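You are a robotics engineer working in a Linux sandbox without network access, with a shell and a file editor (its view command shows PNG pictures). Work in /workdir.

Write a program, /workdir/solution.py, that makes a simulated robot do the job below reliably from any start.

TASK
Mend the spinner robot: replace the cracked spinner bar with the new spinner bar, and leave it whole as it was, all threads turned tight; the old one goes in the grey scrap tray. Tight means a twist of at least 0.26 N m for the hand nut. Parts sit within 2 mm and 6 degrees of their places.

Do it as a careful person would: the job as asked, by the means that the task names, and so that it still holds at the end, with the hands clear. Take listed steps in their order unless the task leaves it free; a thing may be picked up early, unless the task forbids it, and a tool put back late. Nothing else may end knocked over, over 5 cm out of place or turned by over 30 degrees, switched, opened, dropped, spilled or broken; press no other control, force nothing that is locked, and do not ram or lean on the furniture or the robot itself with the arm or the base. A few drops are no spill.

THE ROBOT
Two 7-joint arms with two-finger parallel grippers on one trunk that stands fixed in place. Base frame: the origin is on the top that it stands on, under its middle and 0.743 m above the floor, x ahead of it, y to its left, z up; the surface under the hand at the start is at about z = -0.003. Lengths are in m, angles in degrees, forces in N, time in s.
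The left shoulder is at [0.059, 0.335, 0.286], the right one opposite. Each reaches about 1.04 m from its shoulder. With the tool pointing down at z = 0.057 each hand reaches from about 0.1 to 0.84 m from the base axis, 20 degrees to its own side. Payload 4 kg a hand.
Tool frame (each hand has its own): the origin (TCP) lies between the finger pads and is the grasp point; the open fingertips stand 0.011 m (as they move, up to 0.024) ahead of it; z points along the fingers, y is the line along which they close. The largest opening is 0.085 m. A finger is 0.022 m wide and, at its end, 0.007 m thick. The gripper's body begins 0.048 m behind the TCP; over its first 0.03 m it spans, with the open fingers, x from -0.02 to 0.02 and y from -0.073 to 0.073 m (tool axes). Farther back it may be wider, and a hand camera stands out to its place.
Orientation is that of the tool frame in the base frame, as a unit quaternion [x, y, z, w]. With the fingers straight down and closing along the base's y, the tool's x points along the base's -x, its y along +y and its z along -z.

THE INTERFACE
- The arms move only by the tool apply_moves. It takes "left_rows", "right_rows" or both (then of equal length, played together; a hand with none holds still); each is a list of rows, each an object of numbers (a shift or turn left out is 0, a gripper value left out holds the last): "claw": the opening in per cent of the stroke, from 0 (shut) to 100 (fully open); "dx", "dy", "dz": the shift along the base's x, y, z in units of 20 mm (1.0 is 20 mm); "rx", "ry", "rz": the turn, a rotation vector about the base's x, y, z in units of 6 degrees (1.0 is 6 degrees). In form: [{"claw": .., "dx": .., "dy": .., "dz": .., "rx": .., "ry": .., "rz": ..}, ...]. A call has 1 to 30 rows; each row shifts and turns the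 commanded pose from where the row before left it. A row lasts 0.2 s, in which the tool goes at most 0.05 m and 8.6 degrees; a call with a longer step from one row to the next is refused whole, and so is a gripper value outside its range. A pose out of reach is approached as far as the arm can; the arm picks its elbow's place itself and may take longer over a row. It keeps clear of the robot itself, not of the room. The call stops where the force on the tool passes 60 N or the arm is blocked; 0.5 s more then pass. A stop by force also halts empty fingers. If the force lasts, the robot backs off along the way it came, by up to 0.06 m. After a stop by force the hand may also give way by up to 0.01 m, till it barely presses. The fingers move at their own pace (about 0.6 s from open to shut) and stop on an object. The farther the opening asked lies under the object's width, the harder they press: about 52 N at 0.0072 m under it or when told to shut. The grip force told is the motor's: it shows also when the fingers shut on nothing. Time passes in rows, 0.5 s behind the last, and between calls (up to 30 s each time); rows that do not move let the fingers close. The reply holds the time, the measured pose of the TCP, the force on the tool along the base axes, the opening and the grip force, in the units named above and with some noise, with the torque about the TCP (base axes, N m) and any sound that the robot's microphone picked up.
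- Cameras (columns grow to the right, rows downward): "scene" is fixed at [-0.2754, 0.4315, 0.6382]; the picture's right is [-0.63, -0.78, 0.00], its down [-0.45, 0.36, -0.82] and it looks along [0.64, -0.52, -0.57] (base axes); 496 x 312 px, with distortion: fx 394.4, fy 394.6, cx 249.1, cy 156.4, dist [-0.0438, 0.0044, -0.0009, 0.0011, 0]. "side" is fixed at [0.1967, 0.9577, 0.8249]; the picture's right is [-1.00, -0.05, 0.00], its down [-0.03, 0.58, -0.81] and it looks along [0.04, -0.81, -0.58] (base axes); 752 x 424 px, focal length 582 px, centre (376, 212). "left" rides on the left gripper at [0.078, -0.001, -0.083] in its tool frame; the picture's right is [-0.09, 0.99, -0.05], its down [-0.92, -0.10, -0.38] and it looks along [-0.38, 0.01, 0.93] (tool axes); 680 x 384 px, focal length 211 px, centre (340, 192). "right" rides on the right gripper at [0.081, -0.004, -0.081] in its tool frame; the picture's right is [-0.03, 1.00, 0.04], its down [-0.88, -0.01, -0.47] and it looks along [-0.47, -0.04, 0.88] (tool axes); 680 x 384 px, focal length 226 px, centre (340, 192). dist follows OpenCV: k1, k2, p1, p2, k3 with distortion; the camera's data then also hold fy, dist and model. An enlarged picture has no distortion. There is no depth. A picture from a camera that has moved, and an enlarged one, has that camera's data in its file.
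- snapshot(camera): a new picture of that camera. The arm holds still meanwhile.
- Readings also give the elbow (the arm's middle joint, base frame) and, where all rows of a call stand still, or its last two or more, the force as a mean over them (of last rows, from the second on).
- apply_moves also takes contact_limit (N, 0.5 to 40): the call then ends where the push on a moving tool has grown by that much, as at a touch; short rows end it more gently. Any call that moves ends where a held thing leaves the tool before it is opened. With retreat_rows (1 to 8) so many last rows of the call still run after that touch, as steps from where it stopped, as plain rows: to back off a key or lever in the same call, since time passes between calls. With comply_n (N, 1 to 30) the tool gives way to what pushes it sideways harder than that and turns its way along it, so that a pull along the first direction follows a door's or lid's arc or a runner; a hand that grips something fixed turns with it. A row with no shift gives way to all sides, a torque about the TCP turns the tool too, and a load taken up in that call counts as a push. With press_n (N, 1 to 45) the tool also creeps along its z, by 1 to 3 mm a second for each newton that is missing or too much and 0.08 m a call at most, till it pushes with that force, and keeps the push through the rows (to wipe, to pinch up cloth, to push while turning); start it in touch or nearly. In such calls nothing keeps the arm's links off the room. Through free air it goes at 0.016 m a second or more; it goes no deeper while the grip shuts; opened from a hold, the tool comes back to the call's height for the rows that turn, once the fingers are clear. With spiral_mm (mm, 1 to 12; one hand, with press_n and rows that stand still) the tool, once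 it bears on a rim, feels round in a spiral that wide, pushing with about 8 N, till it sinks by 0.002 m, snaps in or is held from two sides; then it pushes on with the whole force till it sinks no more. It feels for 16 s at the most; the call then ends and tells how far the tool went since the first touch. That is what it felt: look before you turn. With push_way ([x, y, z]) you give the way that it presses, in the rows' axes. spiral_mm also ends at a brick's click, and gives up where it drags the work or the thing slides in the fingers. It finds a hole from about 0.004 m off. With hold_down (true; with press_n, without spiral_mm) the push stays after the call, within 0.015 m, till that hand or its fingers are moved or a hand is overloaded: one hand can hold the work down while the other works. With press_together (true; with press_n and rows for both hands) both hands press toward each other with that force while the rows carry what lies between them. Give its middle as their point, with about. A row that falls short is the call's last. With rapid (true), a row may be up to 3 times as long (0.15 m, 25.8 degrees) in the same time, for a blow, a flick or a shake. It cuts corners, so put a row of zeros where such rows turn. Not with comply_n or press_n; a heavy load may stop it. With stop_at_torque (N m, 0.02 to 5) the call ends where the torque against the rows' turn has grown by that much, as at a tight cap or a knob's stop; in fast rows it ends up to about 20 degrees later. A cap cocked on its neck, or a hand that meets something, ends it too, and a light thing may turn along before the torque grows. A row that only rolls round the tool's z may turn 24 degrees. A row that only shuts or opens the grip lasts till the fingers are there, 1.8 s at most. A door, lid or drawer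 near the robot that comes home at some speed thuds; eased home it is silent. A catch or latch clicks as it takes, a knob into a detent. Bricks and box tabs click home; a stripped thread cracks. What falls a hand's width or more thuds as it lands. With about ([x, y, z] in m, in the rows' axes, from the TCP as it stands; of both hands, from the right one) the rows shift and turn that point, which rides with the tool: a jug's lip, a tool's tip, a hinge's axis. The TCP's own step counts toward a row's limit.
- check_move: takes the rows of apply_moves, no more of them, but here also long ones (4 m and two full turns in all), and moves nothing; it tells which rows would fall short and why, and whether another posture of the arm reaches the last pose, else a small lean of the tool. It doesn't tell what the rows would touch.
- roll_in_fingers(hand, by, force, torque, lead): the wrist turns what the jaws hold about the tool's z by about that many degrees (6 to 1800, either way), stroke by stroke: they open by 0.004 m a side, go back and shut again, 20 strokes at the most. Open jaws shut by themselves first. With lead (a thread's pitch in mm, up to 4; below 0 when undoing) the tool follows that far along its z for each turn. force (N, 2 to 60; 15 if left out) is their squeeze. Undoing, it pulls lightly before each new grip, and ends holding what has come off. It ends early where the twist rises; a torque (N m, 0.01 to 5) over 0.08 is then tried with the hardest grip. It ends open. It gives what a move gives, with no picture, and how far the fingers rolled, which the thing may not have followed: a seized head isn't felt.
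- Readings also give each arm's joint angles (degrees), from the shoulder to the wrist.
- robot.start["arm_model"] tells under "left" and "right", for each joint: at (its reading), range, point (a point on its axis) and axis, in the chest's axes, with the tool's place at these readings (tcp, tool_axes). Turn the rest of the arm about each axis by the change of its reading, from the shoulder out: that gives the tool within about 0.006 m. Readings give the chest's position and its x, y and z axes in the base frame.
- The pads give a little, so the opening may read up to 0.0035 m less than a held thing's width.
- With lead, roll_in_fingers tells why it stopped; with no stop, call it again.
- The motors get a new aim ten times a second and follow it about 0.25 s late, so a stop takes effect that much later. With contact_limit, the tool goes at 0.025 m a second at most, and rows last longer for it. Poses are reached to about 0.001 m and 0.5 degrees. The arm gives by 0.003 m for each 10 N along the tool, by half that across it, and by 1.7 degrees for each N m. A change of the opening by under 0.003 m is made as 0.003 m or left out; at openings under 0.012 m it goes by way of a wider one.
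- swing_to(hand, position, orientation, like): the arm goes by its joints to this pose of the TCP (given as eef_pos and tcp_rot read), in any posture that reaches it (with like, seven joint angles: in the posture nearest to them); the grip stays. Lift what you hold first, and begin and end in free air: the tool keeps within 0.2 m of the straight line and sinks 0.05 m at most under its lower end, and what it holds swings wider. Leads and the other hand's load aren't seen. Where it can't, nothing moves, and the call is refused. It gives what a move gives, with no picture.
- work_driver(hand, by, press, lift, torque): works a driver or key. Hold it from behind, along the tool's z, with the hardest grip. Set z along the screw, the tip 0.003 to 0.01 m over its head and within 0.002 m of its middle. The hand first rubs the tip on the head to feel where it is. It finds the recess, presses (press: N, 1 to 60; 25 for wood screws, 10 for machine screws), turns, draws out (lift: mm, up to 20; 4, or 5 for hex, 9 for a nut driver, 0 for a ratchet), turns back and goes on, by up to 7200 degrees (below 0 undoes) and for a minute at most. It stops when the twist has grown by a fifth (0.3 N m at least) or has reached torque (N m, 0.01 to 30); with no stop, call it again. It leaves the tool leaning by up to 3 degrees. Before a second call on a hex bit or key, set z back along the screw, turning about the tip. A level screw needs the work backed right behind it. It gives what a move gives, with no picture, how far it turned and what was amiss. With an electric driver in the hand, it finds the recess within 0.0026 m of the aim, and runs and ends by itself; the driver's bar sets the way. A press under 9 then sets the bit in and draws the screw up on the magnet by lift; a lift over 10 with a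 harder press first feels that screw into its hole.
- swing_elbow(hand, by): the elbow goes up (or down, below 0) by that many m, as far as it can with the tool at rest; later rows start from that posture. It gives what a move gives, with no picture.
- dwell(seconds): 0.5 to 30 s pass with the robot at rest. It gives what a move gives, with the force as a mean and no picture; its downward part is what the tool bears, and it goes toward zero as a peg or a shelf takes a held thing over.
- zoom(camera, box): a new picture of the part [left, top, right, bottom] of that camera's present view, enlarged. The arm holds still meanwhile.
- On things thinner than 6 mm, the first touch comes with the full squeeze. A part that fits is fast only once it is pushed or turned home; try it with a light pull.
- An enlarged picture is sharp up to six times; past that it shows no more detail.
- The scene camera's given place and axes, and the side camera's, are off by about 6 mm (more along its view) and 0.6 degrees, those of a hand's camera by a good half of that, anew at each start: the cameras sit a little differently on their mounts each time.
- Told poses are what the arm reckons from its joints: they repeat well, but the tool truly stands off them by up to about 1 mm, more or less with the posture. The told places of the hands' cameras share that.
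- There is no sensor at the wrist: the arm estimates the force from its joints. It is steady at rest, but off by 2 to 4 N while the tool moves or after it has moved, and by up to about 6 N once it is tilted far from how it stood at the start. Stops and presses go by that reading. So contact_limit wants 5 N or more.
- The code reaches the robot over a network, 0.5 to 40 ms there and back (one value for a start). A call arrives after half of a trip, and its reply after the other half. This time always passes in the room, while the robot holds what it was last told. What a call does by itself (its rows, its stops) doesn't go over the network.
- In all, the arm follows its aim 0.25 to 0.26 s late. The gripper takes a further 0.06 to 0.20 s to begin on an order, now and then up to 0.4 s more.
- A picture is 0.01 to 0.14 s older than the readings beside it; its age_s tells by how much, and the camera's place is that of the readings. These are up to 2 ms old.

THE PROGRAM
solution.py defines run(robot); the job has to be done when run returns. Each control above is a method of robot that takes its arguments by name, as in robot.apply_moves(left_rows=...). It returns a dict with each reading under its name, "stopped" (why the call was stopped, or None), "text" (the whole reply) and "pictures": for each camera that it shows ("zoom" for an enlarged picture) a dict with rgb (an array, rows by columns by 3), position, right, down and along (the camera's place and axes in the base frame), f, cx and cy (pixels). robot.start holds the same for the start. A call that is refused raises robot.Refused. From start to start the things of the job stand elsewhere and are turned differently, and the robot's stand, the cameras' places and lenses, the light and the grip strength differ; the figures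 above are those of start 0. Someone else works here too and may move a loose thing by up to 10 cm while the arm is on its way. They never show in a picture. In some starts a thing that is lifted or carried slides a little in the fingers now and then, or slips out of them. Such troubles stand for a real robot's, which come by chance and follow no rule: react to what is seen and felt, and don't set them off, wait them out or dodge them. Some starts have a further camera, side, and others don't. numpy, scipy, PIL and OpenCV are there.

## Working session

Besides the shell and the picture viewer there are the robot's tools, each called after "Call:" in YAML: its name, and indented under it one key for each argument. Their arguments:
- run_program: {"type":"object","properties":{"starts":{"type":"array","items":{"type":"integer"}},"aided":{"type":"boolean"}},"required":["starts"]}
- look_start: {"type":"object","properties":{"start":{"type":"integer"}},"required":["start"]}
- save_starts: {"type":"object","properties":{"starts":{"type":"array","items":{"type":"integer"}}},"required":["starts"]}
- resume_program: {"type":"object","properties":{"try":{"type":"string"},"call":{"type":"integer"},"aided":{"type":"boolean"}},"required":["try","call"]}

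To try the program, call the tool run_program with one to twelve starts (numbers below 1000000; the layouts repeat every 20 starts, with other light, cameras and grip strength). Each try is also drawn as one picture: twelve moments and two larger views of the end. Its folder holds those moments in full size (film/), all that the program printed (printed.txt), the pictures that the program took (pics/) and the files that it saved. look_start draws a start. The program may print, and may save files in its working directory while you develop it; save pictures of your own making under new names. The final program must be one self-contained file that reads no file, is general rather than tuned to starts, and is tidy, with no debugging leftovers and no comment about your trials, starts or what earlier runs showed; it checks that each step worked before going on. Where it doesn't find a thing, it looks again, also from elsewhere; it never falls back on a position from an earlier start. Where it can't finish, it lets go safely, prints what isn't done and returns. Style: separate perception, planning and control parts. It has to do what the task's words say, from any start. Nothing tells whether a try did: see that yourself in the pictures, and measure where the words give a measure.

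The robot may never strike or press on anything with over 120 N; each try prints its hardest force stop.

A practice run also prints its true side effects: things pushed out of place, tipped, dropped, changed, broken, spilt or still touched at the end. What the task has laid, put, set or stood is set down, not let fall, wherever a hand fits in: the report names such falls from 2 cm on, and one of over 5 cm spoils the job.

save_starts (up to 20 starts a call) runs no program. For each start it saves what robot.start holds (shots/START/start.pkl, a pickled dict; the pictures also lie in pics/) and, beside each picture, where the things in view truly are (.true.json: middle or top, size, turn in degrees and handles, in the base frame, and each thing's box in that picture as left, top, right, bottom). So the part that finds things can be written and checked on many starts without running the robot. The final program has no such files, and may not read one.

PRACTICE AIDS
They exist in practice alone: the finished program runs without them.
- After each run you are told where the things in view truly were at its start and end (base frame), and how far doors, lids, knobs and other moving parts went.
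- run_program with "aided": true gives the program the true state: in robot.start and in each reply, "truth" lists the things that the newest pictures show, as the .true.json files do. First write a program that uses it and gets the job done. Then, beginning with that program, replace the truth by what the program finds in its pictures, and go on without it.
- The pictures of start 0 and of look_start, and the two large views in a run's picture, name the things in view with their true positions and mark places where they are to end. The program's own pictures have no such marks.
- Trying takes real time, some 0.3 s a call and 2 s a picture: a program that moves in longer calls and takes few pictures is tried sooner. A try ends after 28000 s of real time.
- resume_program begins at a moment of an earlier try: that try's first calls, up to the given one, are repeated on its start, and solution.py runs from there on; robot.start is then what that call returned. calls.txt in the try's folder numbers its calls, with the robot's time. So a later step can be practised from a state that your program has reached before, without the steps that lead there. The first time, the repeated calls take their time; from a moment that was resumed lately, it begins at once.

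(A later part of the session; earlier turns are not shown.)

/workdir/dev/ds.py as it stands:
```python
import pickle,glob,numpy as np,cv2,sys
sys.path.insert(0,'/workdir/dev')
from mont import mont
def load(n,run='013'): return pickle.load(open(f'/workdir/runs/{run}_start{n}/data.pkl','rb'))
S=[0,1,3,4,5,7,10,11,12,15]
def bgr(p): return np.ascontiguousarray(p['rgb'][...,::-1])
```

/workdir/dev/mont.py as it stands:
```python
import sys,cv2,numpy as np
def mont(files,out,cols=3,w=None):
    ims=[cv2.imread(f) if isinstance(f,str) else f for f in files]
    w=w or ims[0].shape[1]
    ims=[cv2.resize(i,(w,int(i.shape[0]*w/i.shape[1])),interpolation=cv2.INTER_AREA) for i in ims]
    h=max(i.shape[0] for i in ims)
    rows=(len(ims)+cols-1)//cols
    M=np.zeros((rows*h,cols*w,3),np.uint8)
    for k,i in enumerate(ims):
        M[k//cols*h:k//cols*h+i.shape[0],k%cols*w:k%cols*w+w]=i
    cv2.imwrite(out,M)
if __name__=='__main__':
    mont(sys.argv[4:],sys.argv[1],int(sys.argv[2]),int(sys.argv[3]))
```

View /workdir/dev/a.png

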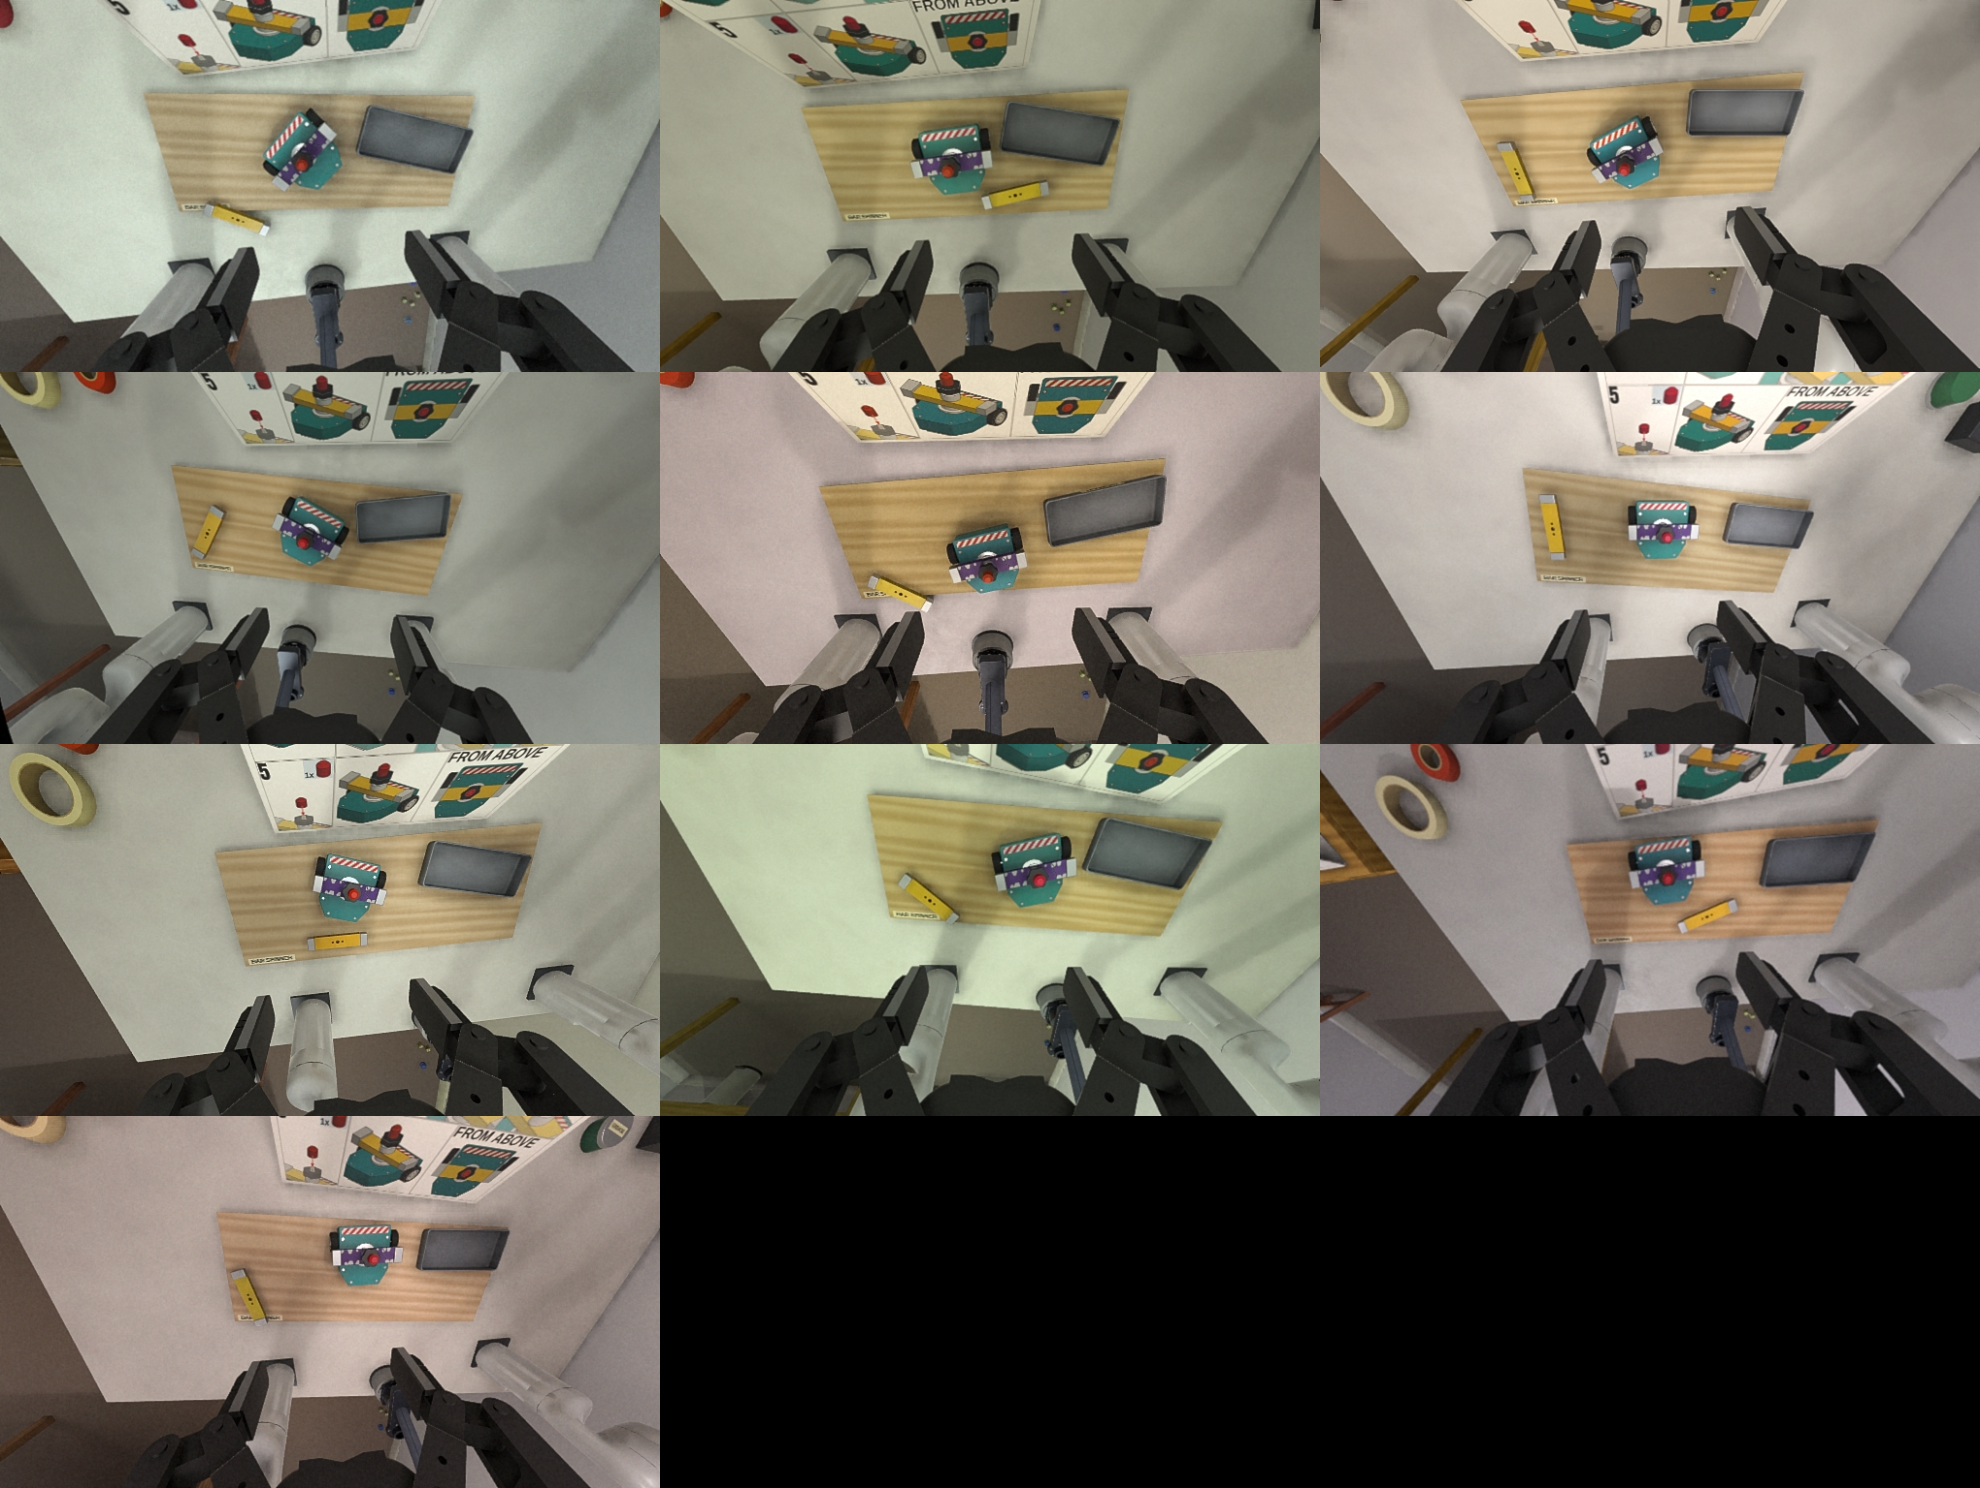

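View /workdir/dev/b.png

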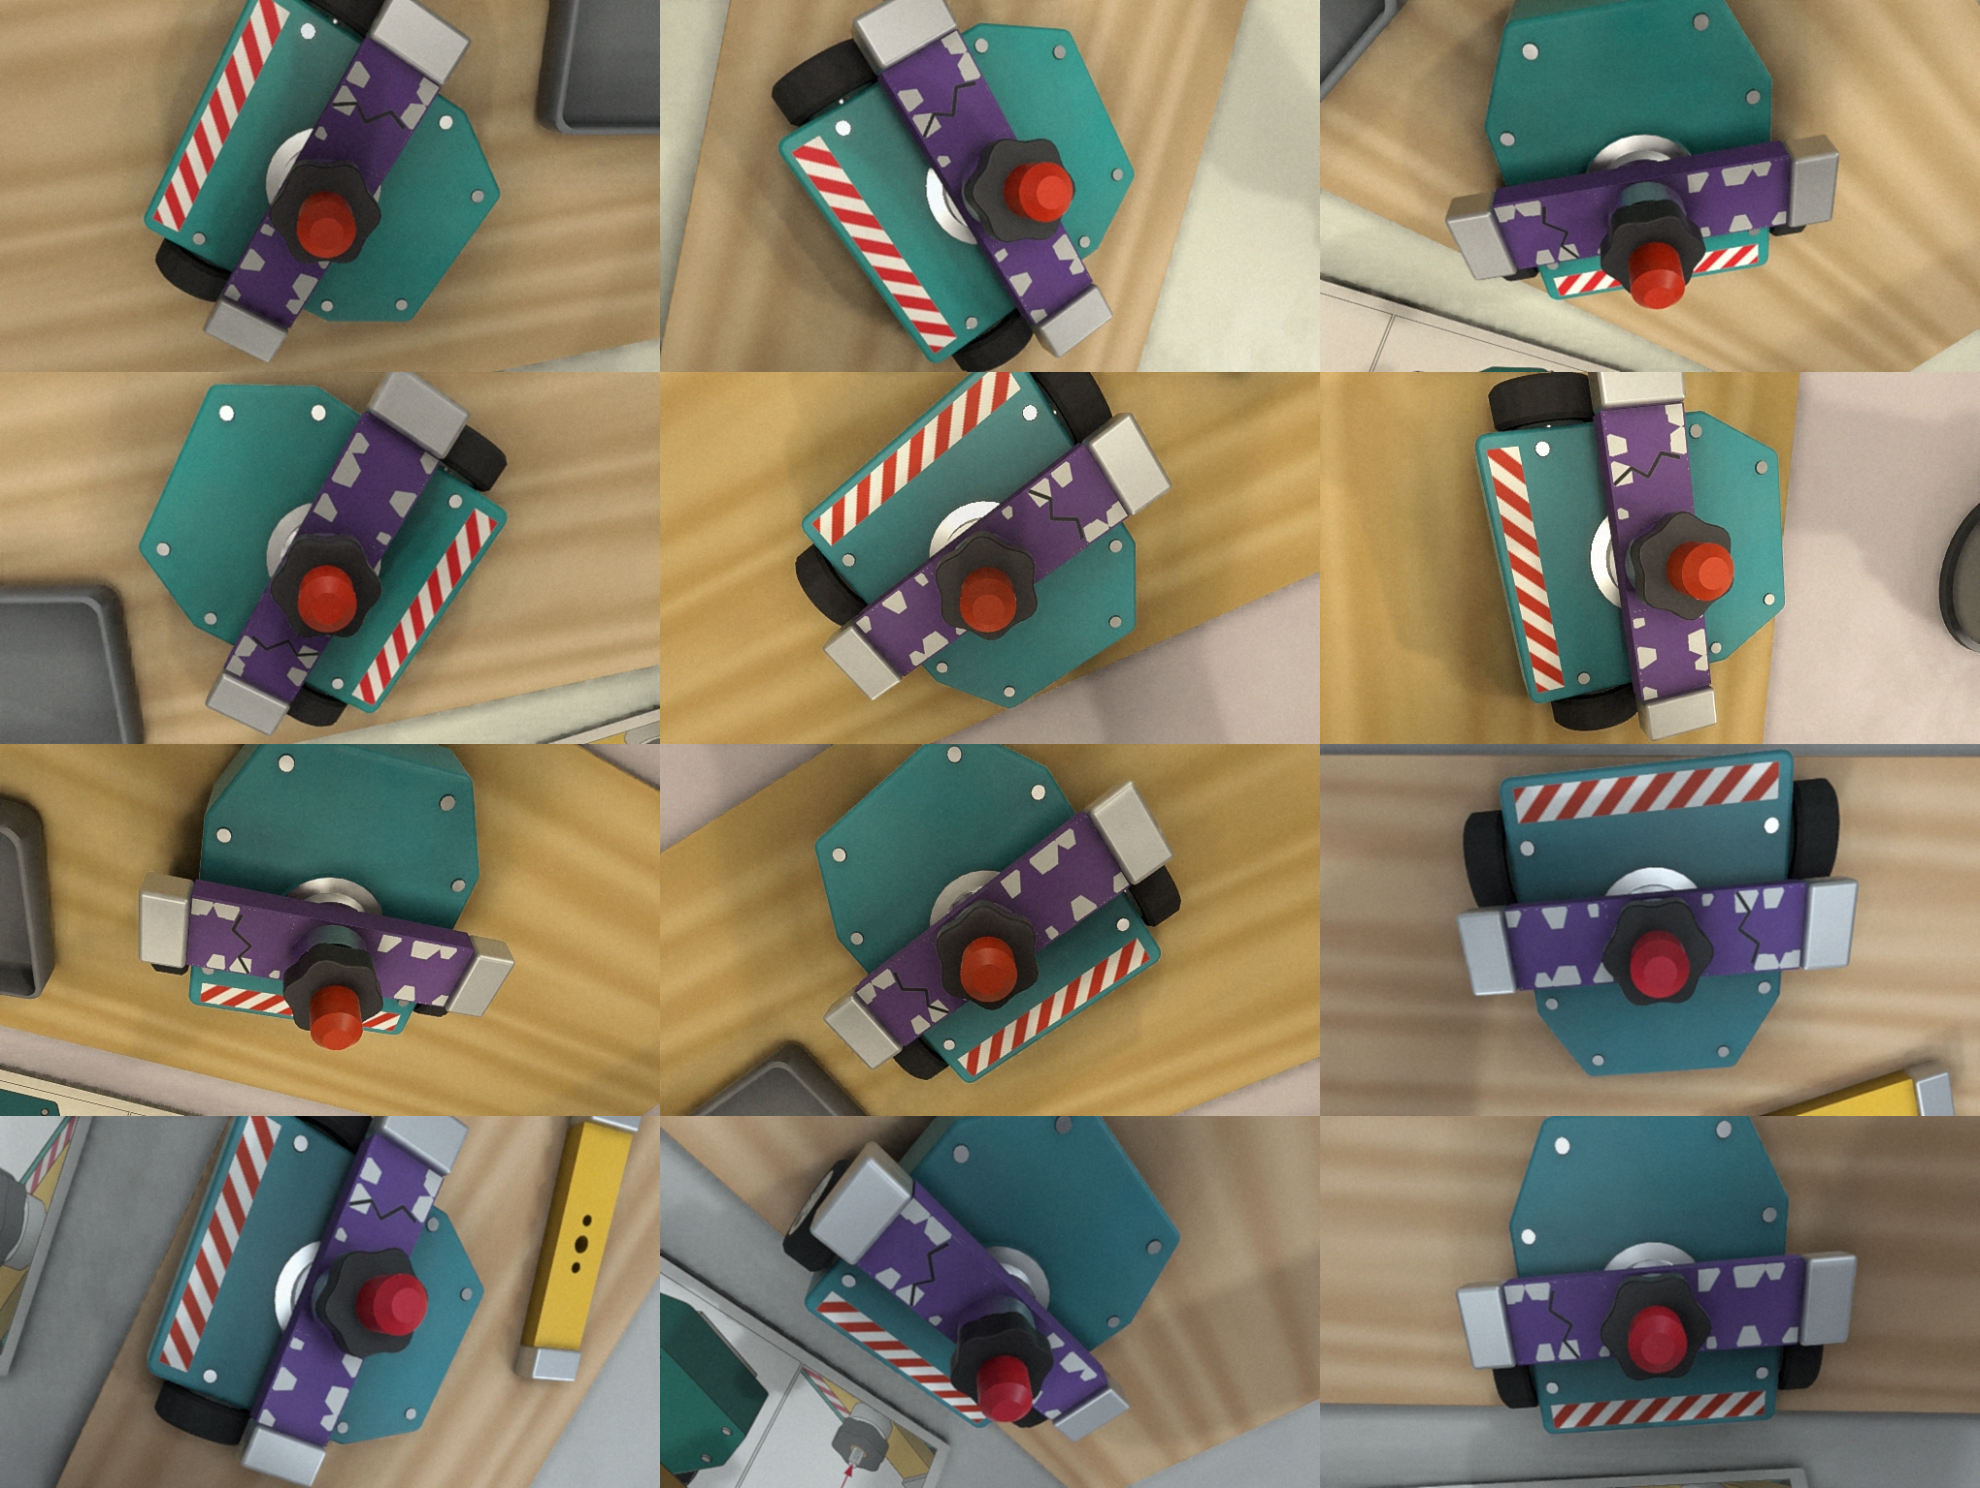

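```bash
cd /workdir && python3 - <<'E'
import sys; sys.path.insert(0,'dev')
from ds import *
for n in range(20):
    st=pickle.load(open(f'shots/{n}/start.pkl','rb'))
    print(n,[(k,p['rgb'].shape[:2],p['f'],p['cx'],p['cy'],p.get('dist'),p.get('model')) for k,p in st['pictures'].items() if k in('left','right')])
mont([bgr(load(n)[k]) for k in ('fingers','new') for n in S if n!=1 ],'dev/a.png',3,660)
mont([bgr(load(n)['overz']) for n in S ],'dev/b.png',3,660)
E
```

```text
0 [('right', (384, 680), 225.6, 340.0, 192.0, None, None), ('left', (384, 680), 211.4, 340.0, 192.0, None, None)]
1 [('right', (384, 680), 221.2, 340.0, 192.0, None, None), ('left', (384, 680), 214.9, 340.0, 192.0, None, None)]
2 [('right', (384, 680), 184.0, 340.0, 192.0, None, None), ('left', (384, 680), 202.1, 340.0, 192.0, None, None)]
3 [('right', (384, 680), 224.9, 340.0, 192.0, None, None), ('left', (384, 680), 203.1, 340.0, 192.0, None, None)]
4 [('right', (384, 680), 217.7, 340.0, 192.0, None, None), ('left', (384, 680), 191.4, 340.0, 192.0, None, None)]
5 [('right', (384, 680), 221.4, 340.0, 192.0, None, None), ('left', (384, 680), 228.2, 340.0, 192.0, None, None)]
6 [('right', (384, 680), 183.1, 340.0, 192.0, None, None), ('left', (384, 680), 212.0, 340.0, 192.0, None, None)]
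7 [('right', (384, 680), 200.9, 340.0, 192.0, None, None), ('left', (384, 680), 189.9, 340.0, 192.0, None, None)]
8 [('right', (384, 680), 219.0, 340.0, 192.0, None, None), ('left', (384, 680), 193.1, 340.0, 192.0, None, None)]
9 [('right', (384, 680), 186.2, 340.0, 192.0, None, None), ('left', (384, 680), 185.9, 340.0, 192.0, None, None)]
10 [('right', (384, 680), 229.1, 340.0, 192.0, None, None), ('left', (384, 680), 207.0, 340.0, 192.0, None, None)]
11 [('right', (384, 680), 204.0, 340.0, 192.0, None, None), ('left', (384, 680), 203.9, 340.0, 192.0, None, None)]
12 [('right', (384, 680), 217.3, 340.0, 192.0, None, None), ('left', (384, 680), 187.1, 340.0, 192.0, None, None)]
13 [('right', (384, 680), 202.4, 340.0, 192.0, None, None), ('left', (384, 680), 190.0, 340.0, 192.0, None, None)]
14 [('right', (384, 680), 183.6, 340.0, 192.0, None, None), ('left', (384, 680), 203.0, 340.0, 192.0, None, None)]
15 [('right', (384, 680), 221.6, 340.0, 192.0, None, None), ('left', (384, 680), 186.4, 340.0, 192.0, None, None)]
16 [('right', (384, 680), 181.2, 340.0, 192.0, None, None), ('left', (384, 680), 195.4, 340.0, 192.0, None, None)]
17 [('right', (384, 680), 208.3, 340.0, 192.0, None, None), ('left', (384, 680), 187.8, 340.0, 192.0, None, None)]
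18 [('right', (384, 680), 218.1, 340.0, 192.0, None, None), ('left', (384, 680), 220.4, 340.0, 192.0, None, None)]
19 [('right', (384, 680), 209.3, 340.0, 192.0, None, None), ('left', (384, 680), 181.0, 340.0, 192.0, None, None)]
```

View /workdir/dev/a.png

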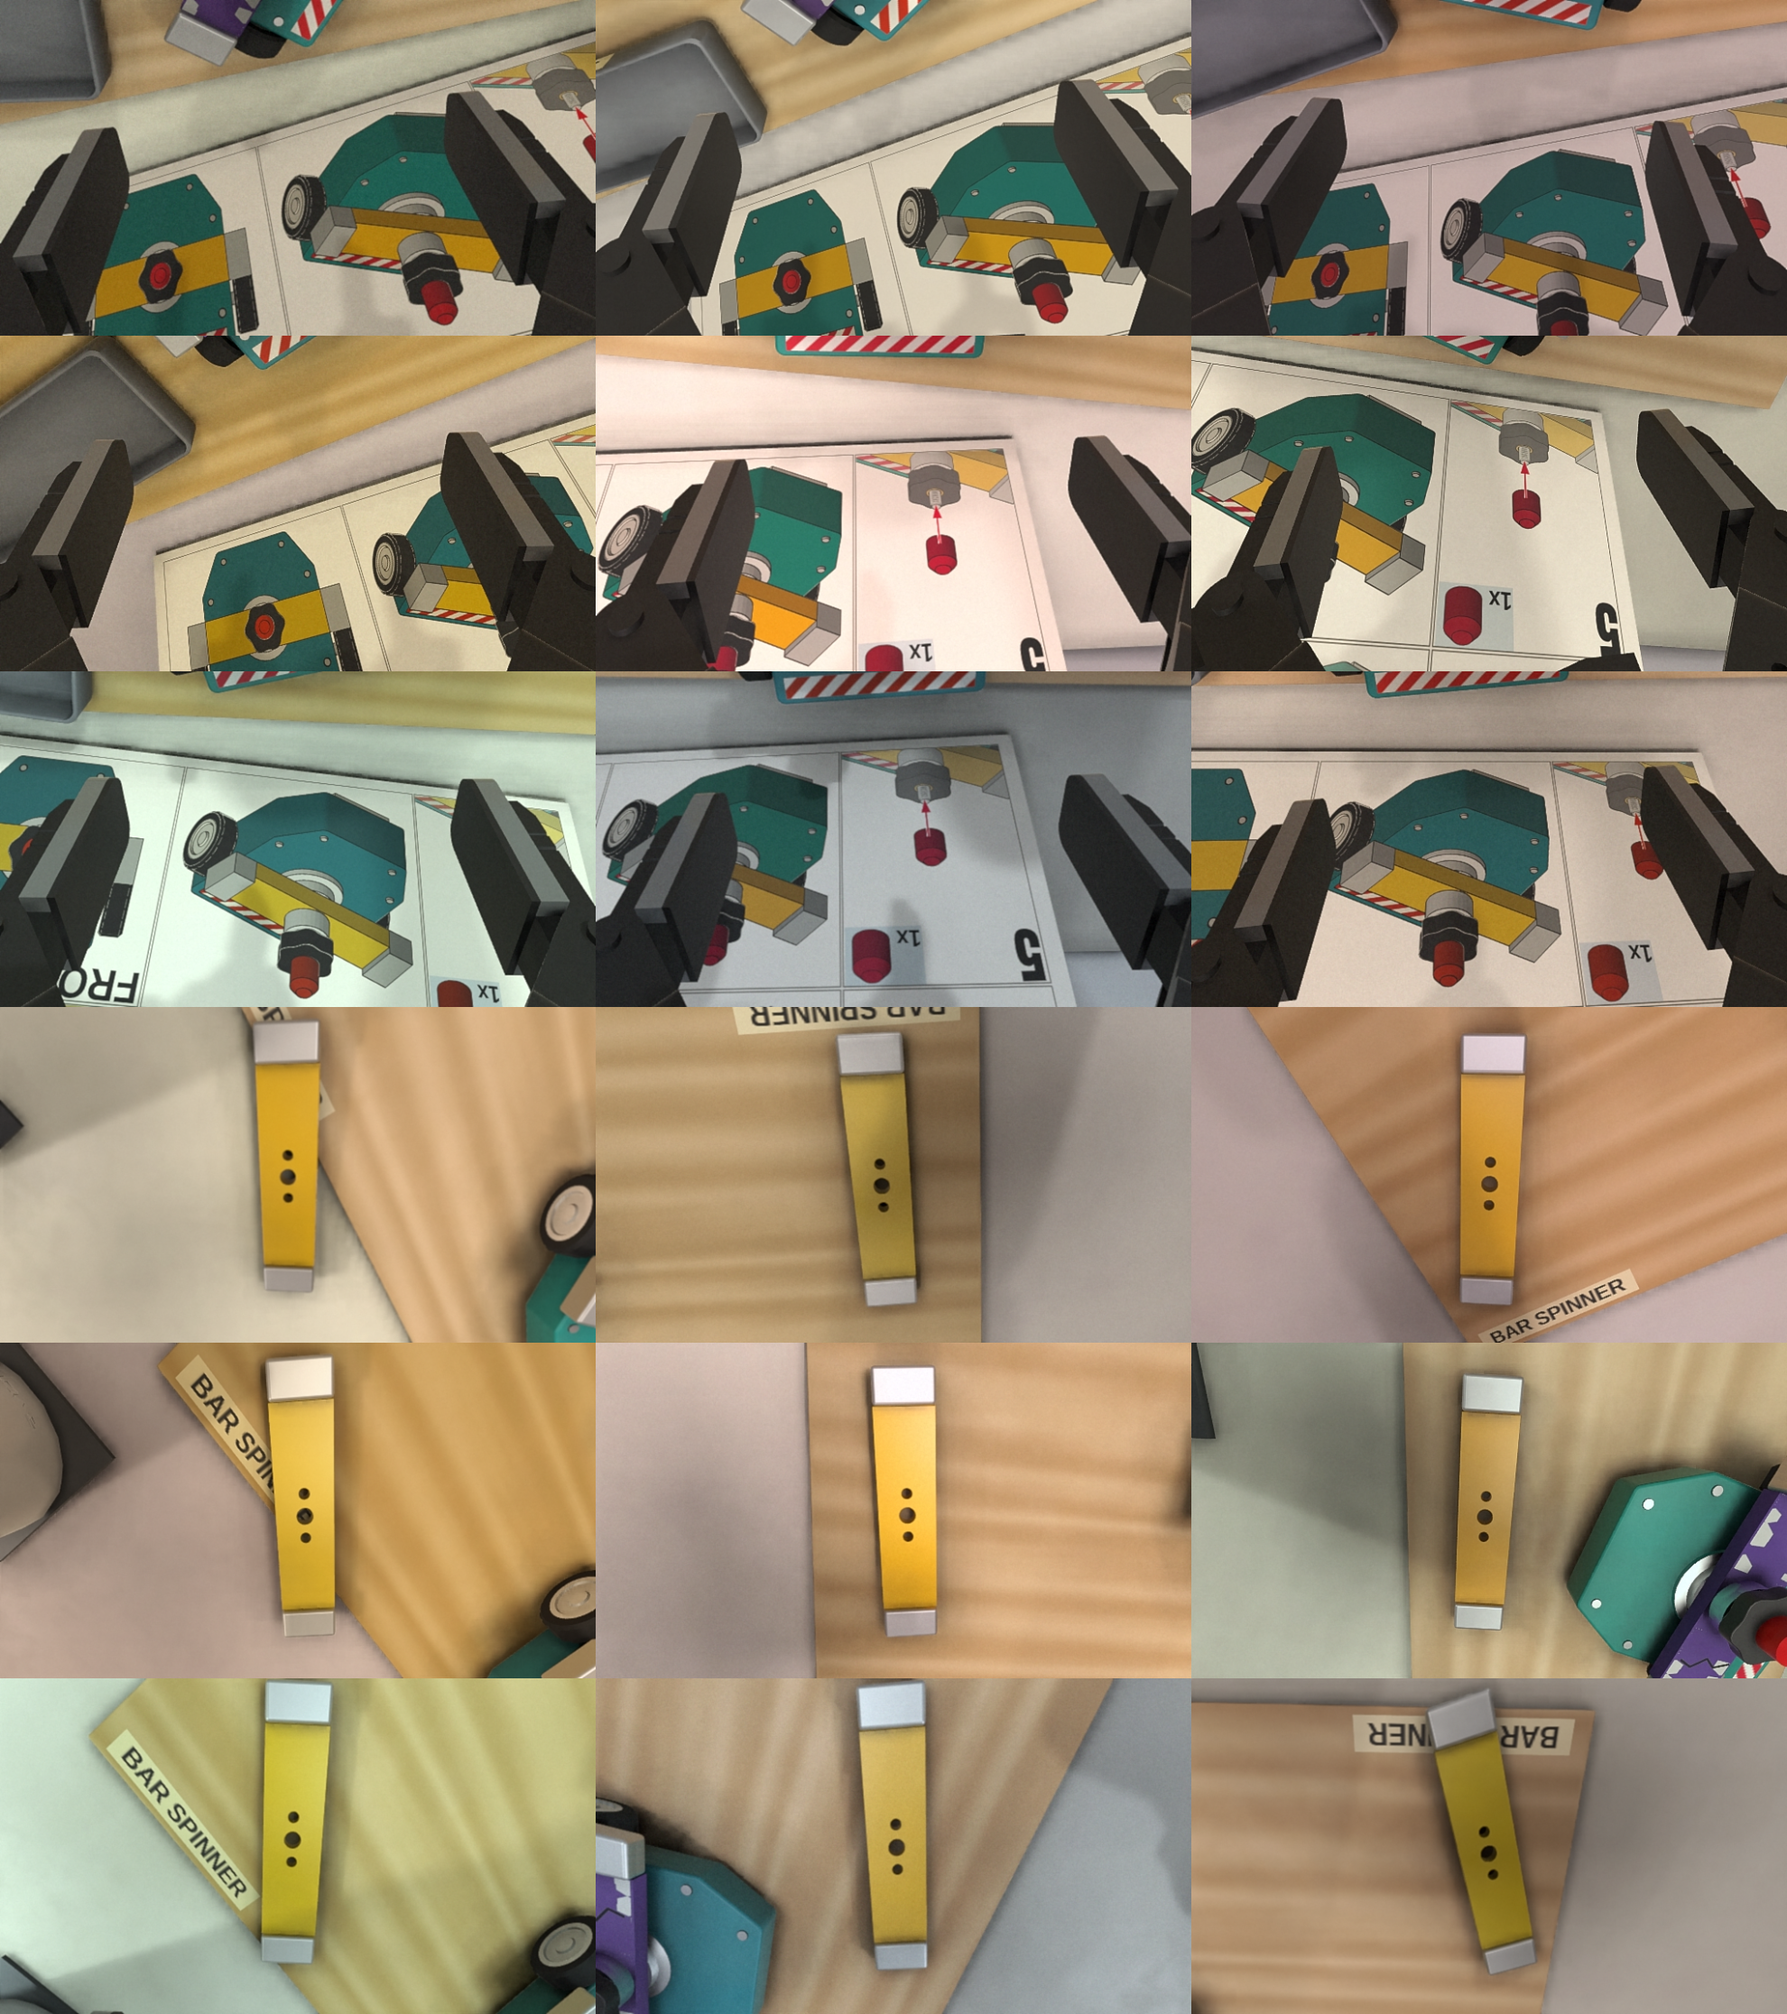

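```bash
cd /workdir && cat > dev/t2.py <<'E'
import sys; sys.path.insert(0,'dev')
from ds import *
from scipy.spatial.transform import Rotation
from scipy.optimize import least_squares
np.set_printoptions(precision=2,suppress=True,linewidth=200)
def turn(v): return Rotation.from_rotvec(v,degrees=True).as_matrix()
class Pic:
    def __init__(s,p):
        s.rgb=p['rgb'].astype(np.float32); s.f=p['f']; s.c=np.array([p['cx'],p['cy']])-0.5
        s.o=np.array(p['position']); s.A=Rotation.from_matrix(np.c_[p['right'],p['down'],p['along']]).as_matrix()
    def project(s,P,e=np.zeros(7)):
        v=(P-s.o-s.A@e[:3]/1000)@(s.A@turn(e[3:6])); return s.c+s.f*(1+e[6]/100)*v[...,:2]/v[...,2:]
    def plane(s,px,z):
        d=np.c_[(px-s.c)/s.f,np.ones(len(px))]@s.A.T; return s.o+d*((z-s.o[2])/d[:,2:])
def screws(p):
    rgb=cv2.GaussianBlur(p.rgb,(0,0),0.8); r,g,b=np.moveaxis(rgb,2,0)
    teal=(np.minimum(g,b)-r)/(np.maximum(g,b)+10)>0.2
    n,lab,st,cen=cv2.connectedComponentsWithStats((~teal).astype(np.uint8),connectivity=4)
    out=[]
    for i in range(1,n):
        a=st[i,4]
        if not 30<a<600: continue
        x,y,w,h=st[i,:4]
        if max(w,h)>1.8*min(w,h) or a<0.6*w*h or x<4 or y<4 or x+w>676 or y+h>380: continue
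        sl=np.s_[y-4:y+h+4,x-4:x+w+4]; m=(lab[sl]==i).astype(np.uint8)
        R=p.rgb[sl][...,0]; inner=cv2.erode(m,np.ones((5,5)))>0; near=cv2.dilate(m,np.ones((3,3)))>0; ring=(cv2.dilate(m,np.ones((7,7)))>0)&~near
        if inner.sum()<3: continue
        hi,lo=np.median(R[inner]),np.median(R[ring]); wgt=np.clip(((R-lo)/(hi-lo)-0.3)/0.5,0,1)*near
        yy,xx=np.mgrid[sl]; out.append([(wgt*xx).sum()/wgt.sum(),(wgt*yy).sum()/wgt.sum()])
    return np.array(out)
if __name__=='__main__':
  for n in S:
    if n==1: continue
    D=load(n); T={t['name']:t for t in D['over']['truth']}
    bar=T['cracked spinner bar']; s=bar['size'][0]/0.143; zb=T['spinner work board']['foot_top_z'][1]
    print(n,s,zb,bar['centre'],bar['yaw'])
    for k in range(4):
        p=Pic(D[f'cal{k}']); px=screws(p); P=(p.plane(px,zb+0.04*s)-bar['centre'])@turn([0,0,bar['yaw']])/s*1000
        print('   ',np.round(P[:,:2],0).tolist())
E
python3 dev/t2.py
```

```text
0 1.0 0.005 [0.361, 0.006, 0.063] -48.0
    [[44.0, 35.0], [44.0, -27.0], [26.0, -56.0], [-48.0, 36.0], [-31.0, -56.0], [-48.0, -27.0]]
    [[46.0, -26.0], [29.0, -54.0], [47.0, 36.0], [-28.0, -54.0], [-45.0, -25.0], [-45.0, 37.0]]
    [[-27.0, -56.0], [31.0, -57.0], [-44.0, -28.0], [49.0, -28.0]]
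    [[-44.0, -30.0], [-27.0, -59.0], [-43.0, 32.0], [31.0, -59.0], [48.0, -31.0], [49.0, 32.0]]
3 1.013986013986014 0.008 [0.313, -0.053, 0.067] -69.0
    [[49.0, -27.0], [-43.0, 35.0], [32.0, -56.0], [-43.0, -27.0], [-26.0, -55.0]]
    [[48.0, -30.0], [31.0, -58.0], [48.0, 33.0], [-26.0, -58.0], [-43.0, -30.0], [-44.0, 33.0]]
    [[29.0, -60.0], [-45.0, -31.0], [46.0, -31.0]]
    [[-47.0, -30.0], [27.0, -58.0], [-47.0, 32.0], [44.0, -30.0], [44.0, 32.0]]
4 1.034965034965035 0.0 [0.353, -0.049, 0.06] -117.0
    [[-43.0, 29.0], [46.0, 29.0], [-43.0, -31.0], [46.0, -32.0], [-27.0, -59.0], [29.0, -59.0]]
    [[42.0, 30.0], [42.0, -31.0], [25.0, -59.0], [-47.0, 30.0], [-47.0, -30.0], [-30.0, -58.0]]
    [[41.0, -26.0], [24.0, -55.0], [42.0, 34.0], [-32.0, -55.0], [-49.0, -26.0]]
    [[27.0, -52.0], [-29.0, -52.0], [44.0, -25.0], [-45.0, -24.0], [44.0, 36.0], [-45.0, 36.0]]
5 1.0 0.004 [0.269, 0.001, 0.062] -78.0
    [[43.0, 34.0], [43.0, -28.0], [-47.0, 33.0], [27.0, -56.0], [-47.0, -28.0], [-30.0, -57.0]]
    [[45.0, -27.0], [45.0, 35.0], [29.0, -55.0], [-28.0, -56.0], [-45.0, 34.0]]
    [[30.0, -56.0], [-27.0, -56.0], [46.0, -28.0], [-44.0, -28.0]]
    [[-44.0, -30.0], [30.0, -58.0], [-44.0, 31.0], [47.0, -29.0], [46.0, 32.0]]
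7 1.0 0.007 [0.36, 0.141, 0.065] -92.0
    [[-40.0, 31.0], [51.0, 32.0], [-40.0, -31.0], [52.0, -30.0], [-22.0, -60.0], [35.0, -59.0]]
    [[48.0, 27.0], [31.0, -65.0], [-44.0, 26.0], [-27.0, -65.0]]
    [[24.0, -62.0], [41.0, -33.0], [40.0, 29.0], [-34.0, -62.0], [-51.0, -34.0], [19.0, 175.0]]
    [[23.0, -57.0], [-34.0, -57.0], [40.0, -28.0], [-52.0, -28.0], [40.0, 34.0], [-52.0, 34.0]]
10 0.9580419580419582 0.002 [0.387, 0.223, 0.057] -107.0
    [[-43.0, 34.0], [46.0, 34.0], [-43.0, -26.0], [-26.0, -54.0], [46.0, -26.0], [29.0, -54.0]]
    [[46.0, 32.0], [-43.0, 32.0], [46.0, -28.0], [29.0, -56.0], [-43.0, -28.0], [-26.0, -56.0]]
    [[44.0, -29.0], [27.0, -57.0], [44.0, 31.0], [-28.0, -57.0], [2.0, 131.0], [-45.0, -29.0], [-44.0, 31.0], [-52.0, 137.0], [-67.0, 158.0]]
    [[26.0, -56.0], [-30.0, -56.0], [-46.0, -29.0], [42.0, 31.0], [-46.0, 31.0]]
11 0.993006993006993 0.005 [0.373, 0.107, 0.062] -78.0
    [[45.0, 35.0], [-47.0, 35.0], [45.0, -27.0], [-47.0, -27.0], [28.0, -56.0], [-30.0, -56.0]]
    [[46.0, 35.0], [46.0, -27.0], [29.0, -56.0], [-45.0, 35.0], [-28.0, -56.0]]
    [[48.0, -29.0], [-27.0, -58.0], [48.0, 33.0], [-44.0, -29.0]]
    [[30.0, -59.0], [-45.0, -30.0], [47.0, -30.0], [-45.0, 32.0], [47.0, 32.0]]
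12 0.993006993006993 0.003 [0.376, 0.137, 0.061] -85.0
    [[48.0, 33.0], [-45.0, 34.0], [48.0, -30.0], [-45.0, -29.0], [31.0, -59.0], [-28.0, -59.0]]
    [[47.0, 33.0], [29.0, -60.0], [-46.0, 33.0], [-29.0, -59.0]]
    [[45.0, -30.0], [-31.0, -58.0], [46.0, 34.0], [-48.0, -29.0], [42.0, 145.0], [41.0, 172.0]]
    [[-30.0, -57.0], [28.0, -57.0], [-48.0, -28.0], [46.0, -28.0], [-47.0, 35.0], [46.0, 35.0]]
15 1.0 0.003 [0.4, 0.091, 0.06] -91.0
    [[48.0, 30.0], [-42.0, 30.0], [48.0, -31.0], [-42.0, -31.0], [31.0, -60.0], [-26.0, -59.0]]
    [[43.0, 30.0], [26.0, -59.0], [-47.0, 30.0], [-31.0, -59.0]]
    [[25.0, -55.0], [42.0, -26.0], [-32.0, -55.0], [42.0, 35.0], [-49.0, -26.0], [34.0, 144.0], [9.0, 138.0]]
    [[-29.0, -51.0], [27.0, -51.0], [-46.0, -23.0], [44.0, -23.0], [-46.0, 38.0], [44.0, 38.0]]
```

```bash
cd /workdir && cat > dev/t3.py <<'E'
from t2 import *
def pattern(g):
    a,b,c,d,e=g
    return np.array([[45.5,a,0],[-45.5,a,0],[e,b,0],[-e,b,0],[c,d,0],[-c,d,0]])/1000
g0=np.array([33,-28.5,28.6,-57,45.5])
data={}
for n in S:
    if n==1: continue
    D=load(n); T={t['name']:t for t in D['over']['truth']}
    bar=T['cracked spinner bar']; s=bar['size'][0]/0.143; zb=T['spinner work board']['foot_top_z'][1]
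    V=[]
    for k in range(4):
        p=Pic(D[f'cal{k}']); px=screws(p); P=(p.plane(px,zb+0.04*s)-bar['centre'])@turn([0,0,bar['yaw']])/s
        d=np.linalg.norm(P[:,None,:2]-pattern(g0)[None,:,:2],axis=2); ok=d.min(1)<0.01
        V.append((p,px[ok],d.argmin(1)[ok]))
    data[n]=(V,np.r_[np.array(bar['centre'][:2])*1000,(zb+0.04*s)*1000,bar['yaw'],s*100],T)
def res(V,x,g,pf):
    P=pattern(g)*x[4]/100@turn([0,0,x[3]]).T+x[:3]/1000
    return np.r_[np.concatenate([(p.project(P[i],x[5:12])-px).ravel() for p,px,i in V]),x[5:12]/[3,3,4,.35,.35,.35,pf]*0.3]
def allres(X): return np.concatenate([res(data[n][0],X[5+12*j:17+12*j],np.r_[33,X[1:5]],1.) for j,n in enumerate(data)])
X0=np.concatenate([g0]+[np.r_[data[n][1],np.zeros(7)] for n in data])
so=least_squares(allres,X0,loss='soft_l1',f_scale=0.5); X=so.x; print(X[:5])
for j,n in enumerate(data):
    x=X[5+12*j:17+12*j]; r=res(data[n][0],x,X[:5],1)[:-7]
    d=x[:5]-data[n][1]
    print(n,d,'loc',d[:3]@turn([0,0,x[3]]),'s',round(x[4],1),x[5:],'rms',r.std().round(2),abs(r).max().round(2))
E
python3 dev/t3.py
```

```text
[167.53 -28.67  28.47 -57.14  45.53]
0 [ 0.42  0.05 -0.17 -0.24 -0.41] loc [ 0.24  0.34 -0.17] s 99.6 [ 0.46 -1.88  2.03 -0.04  0.53 -0.05  0.59] rms 141.44 402.06
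3 [ 0.55 -0.44 -0.68 -0.3   0.7 ] loc [ 0.6   0.36 -0.68] s 102.1 [ 0.13  0.86  0.91 -0.27 -0.22  0.32  0.17] rms 131.17 405.15
4 [ 0.02 -0.41 -0.2  -0.06 -3.7 ] loc [ 0.35  0.21 -0.2 ] s 99.8 [ 0.61 -4.27  2.26 -0.05 -0.19 -0.25  0.12] rms 154.6 517.17
5 [-0.41  0.29  0.57  0.48 -0.86] loc [-0.38 -0.34  0.57] s 99.1 [ 1.06 -0.7  -1.47 -0.13  0.2  -0.    0.61] rms 151.22 451.13
7 [-0.64  0.07  0.14  0.44 -2.87] loc [-0.06 -0.64  0.14] s 97.1 [-6.53 -2.51  4.33  0.01  0.13 -0.08  0.94] rms 165.31 516.1
10 [ 0.57  0.04 -0.08  0.37  0.06] loc [-0.2   0.53 -0.08] s 95.9 [-1.52  1.45 -4.94  0.06 -0.02 -0.43 -0.61] rms 147.96 401.95
11 [ 0.25  0.11 -0.74 -0.34  1.86] loc [-0.05  0.27 -0.74] s 101.2 [ 2.54  1.02 -0.54 -0.03 -0.38  0.14  0.05] rms 175.89 614.06
12 [ 0.55 -0.32 -0.15 -0.16  3.53] loc [ 0.36  0.52 -0.15] s 102.8 [-1.24  0.35 -2.52  0.05 -0.   -0.15  0.05] rms 183.71 637.85
15 [ 1.06 -0.93 -1.33 -0.46 -1.82] loc [ 0.9   1.08 -1.33] s 98.2 [-1.27 -3.09  1.3   0.33 -0.33  0.23  0.13] rms 163.56 502.19
```

```bash
cd /workdir && sed -i 's/r=res(data\[n\]\[0\],x,X\[:5\],1)/r=res(data[n][0],x,np.r_[33,X[1:5]],1)/' dev/t3.py && cat >> dev/t3.py <<'E'
    T=data[n][2]; zb=T['spinner work board']['foot_top_z'][1]
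    print('      deck',x[2].round(1),[(k[:8],[int(round(v*1000)) for v in T[k]['size']],[int(round(v*1000)) for v in T[k]['foot_top_z']]) for k in ('spinner robot','cracked spinner bar','clamp collar','hand nut','shaft cap')],T['new spinner bar']['size'])
E
python3 dev/t3.py
```

```text
[167.53 -28.67  28.47 -57.14  45.53]
0 [ 0.42  0.05 -0.17 -0.24 -0.41] loc [ 0.24  0.34 -0.17] s 99.6 [ 0.46 -1.88  2.03 -0.04  0.53 -0.05  0.59] rms 0.19 0.39
      deck 44.8 [('spinner ', [143, 125, 98], [5, 104]), ('cracked ', [143, 31, 15], [56, 71]), ('clamp co', [29, 29, 12], [67, 79]), ('hand nut', [37, 32, 14], [79, 93]), ('shaft ca', [17, 17, 17], [95, 113])] [0.143, 0.031, 0.015]
3 [ 0.55 -0.44 -0.68 -0.3   0.7 ] loc [ 0.6   0.36 -0.68] s 102.1 [ 0.13  0.86  0.91 -0.27 -0.22  0.32  0.17] rms 0.38 0.83
      deck 47.9 [('spinner ', [145, 128, 100], [8, 108]), ('cracked ', [145, 31, 16], [59, 75]), ('clamp co', [29, 29, 12], [71, 83]), ('hand nut', [37, 32, 15], [83, 98]), ('shaft ca', [18, 18, 18], [100, 117])] [0.145, 0.031, 0.016]
4 [ 0.02 -0.41 -0.2  -0.06 -3.7 ] loc [ 0.35  0.21 -0.2 ] s 99.8 [ 0.61 -4.27  2.26 -0.05 -0.19 -0.25  0.12] rms 0.15 0.31
      deck 41.2 [('spinner ', [148, 130, 102], [0, 102]), ('cracked ', [148, 32, 16], [52, 68]), ('clamp co', [30, 30, 12], [64, 76]), ('hand nut', [38, 33, 15], [75, 90]), ('shaft ca', [18, 18, 18], [93, 111])] [0.148, 0.032, 0.016]
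5 [-0.41  0.29  0.57  0.48 -0.86] loc [-0.38 -0.34  0.57] s 99.1 [ 1.06 -0.7  -1.47 -0.13  0.2  -0.    0.61] rms 0.51 1.35
      deck 44.6 [('spinner ', [143, 126, 99], [4, 103]), ('cracked ', [143, 31, 15], [55, 70]), ('clamp co', [29, 29, 12], [66, 78]), ('hand nut', [37, 32, 15], [78, 92]), ('shaft ca', [17, 17, 17], [94, 112])] [0.143, 0.031, 0.015]
7 [-0.64  0.07  0.14  0.44 -2.87] loc [-0.06 -0.64  0.14] s 97.1 [-6.53 -2.51  4.33  0.01  0.13 -0.08  0.94] rms 0.33 0.99Traceback (most recent call last):
  File "/workdir/dev/t3.py", line 28, in <module>
    print('      deck',x[2].round(1),[(k[:8],[int(round(v*1000)) for v in T[k]['size']],[int(round(v*1000)) for v in T[k]['foot_top_z']]) for k in ('spinner robot','cracked spinner bar','clamp collar','hand nut','shaft cap')],T['new spinner bar']['size'])
                                                                          ~^^^
KeyError: 'clamp collar'
```

```bash
cd /workdir && ls runs/007_start2/pics | grep zoom.png | tr '\n' ' '; ls runs/004_start2/pics | grep png | tr '\n' ' '; python3 dev/mont.py dev/a.png 3 660 $(ls runs/007_start2/pics/*zoom.png | tail -15)
```

```text
111_zoom.png 121_zoom.png 125_zoom.png 127_zoom.png 134_zoom.png 142_zoom.png 147_zoom.png 159_zoom.png 172_zoom.png 174_zoom.png 178_zoom.png 180_zoom.png 184_zoom.png 186_zoom.png 191_zoom.png 196_zoom.png 000_left.png 000_right.png 000_scene.png 000_side.png 010_side.png 011_zoom.png 012_scene.png 013_zoom.png 014_right.png 017_left.png 018_zoom.png 025_left.png 032_left.png 039_left.png 046_left.png 048_left.png 049_zoom.png 050_right.png 051_zoom.png 
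```

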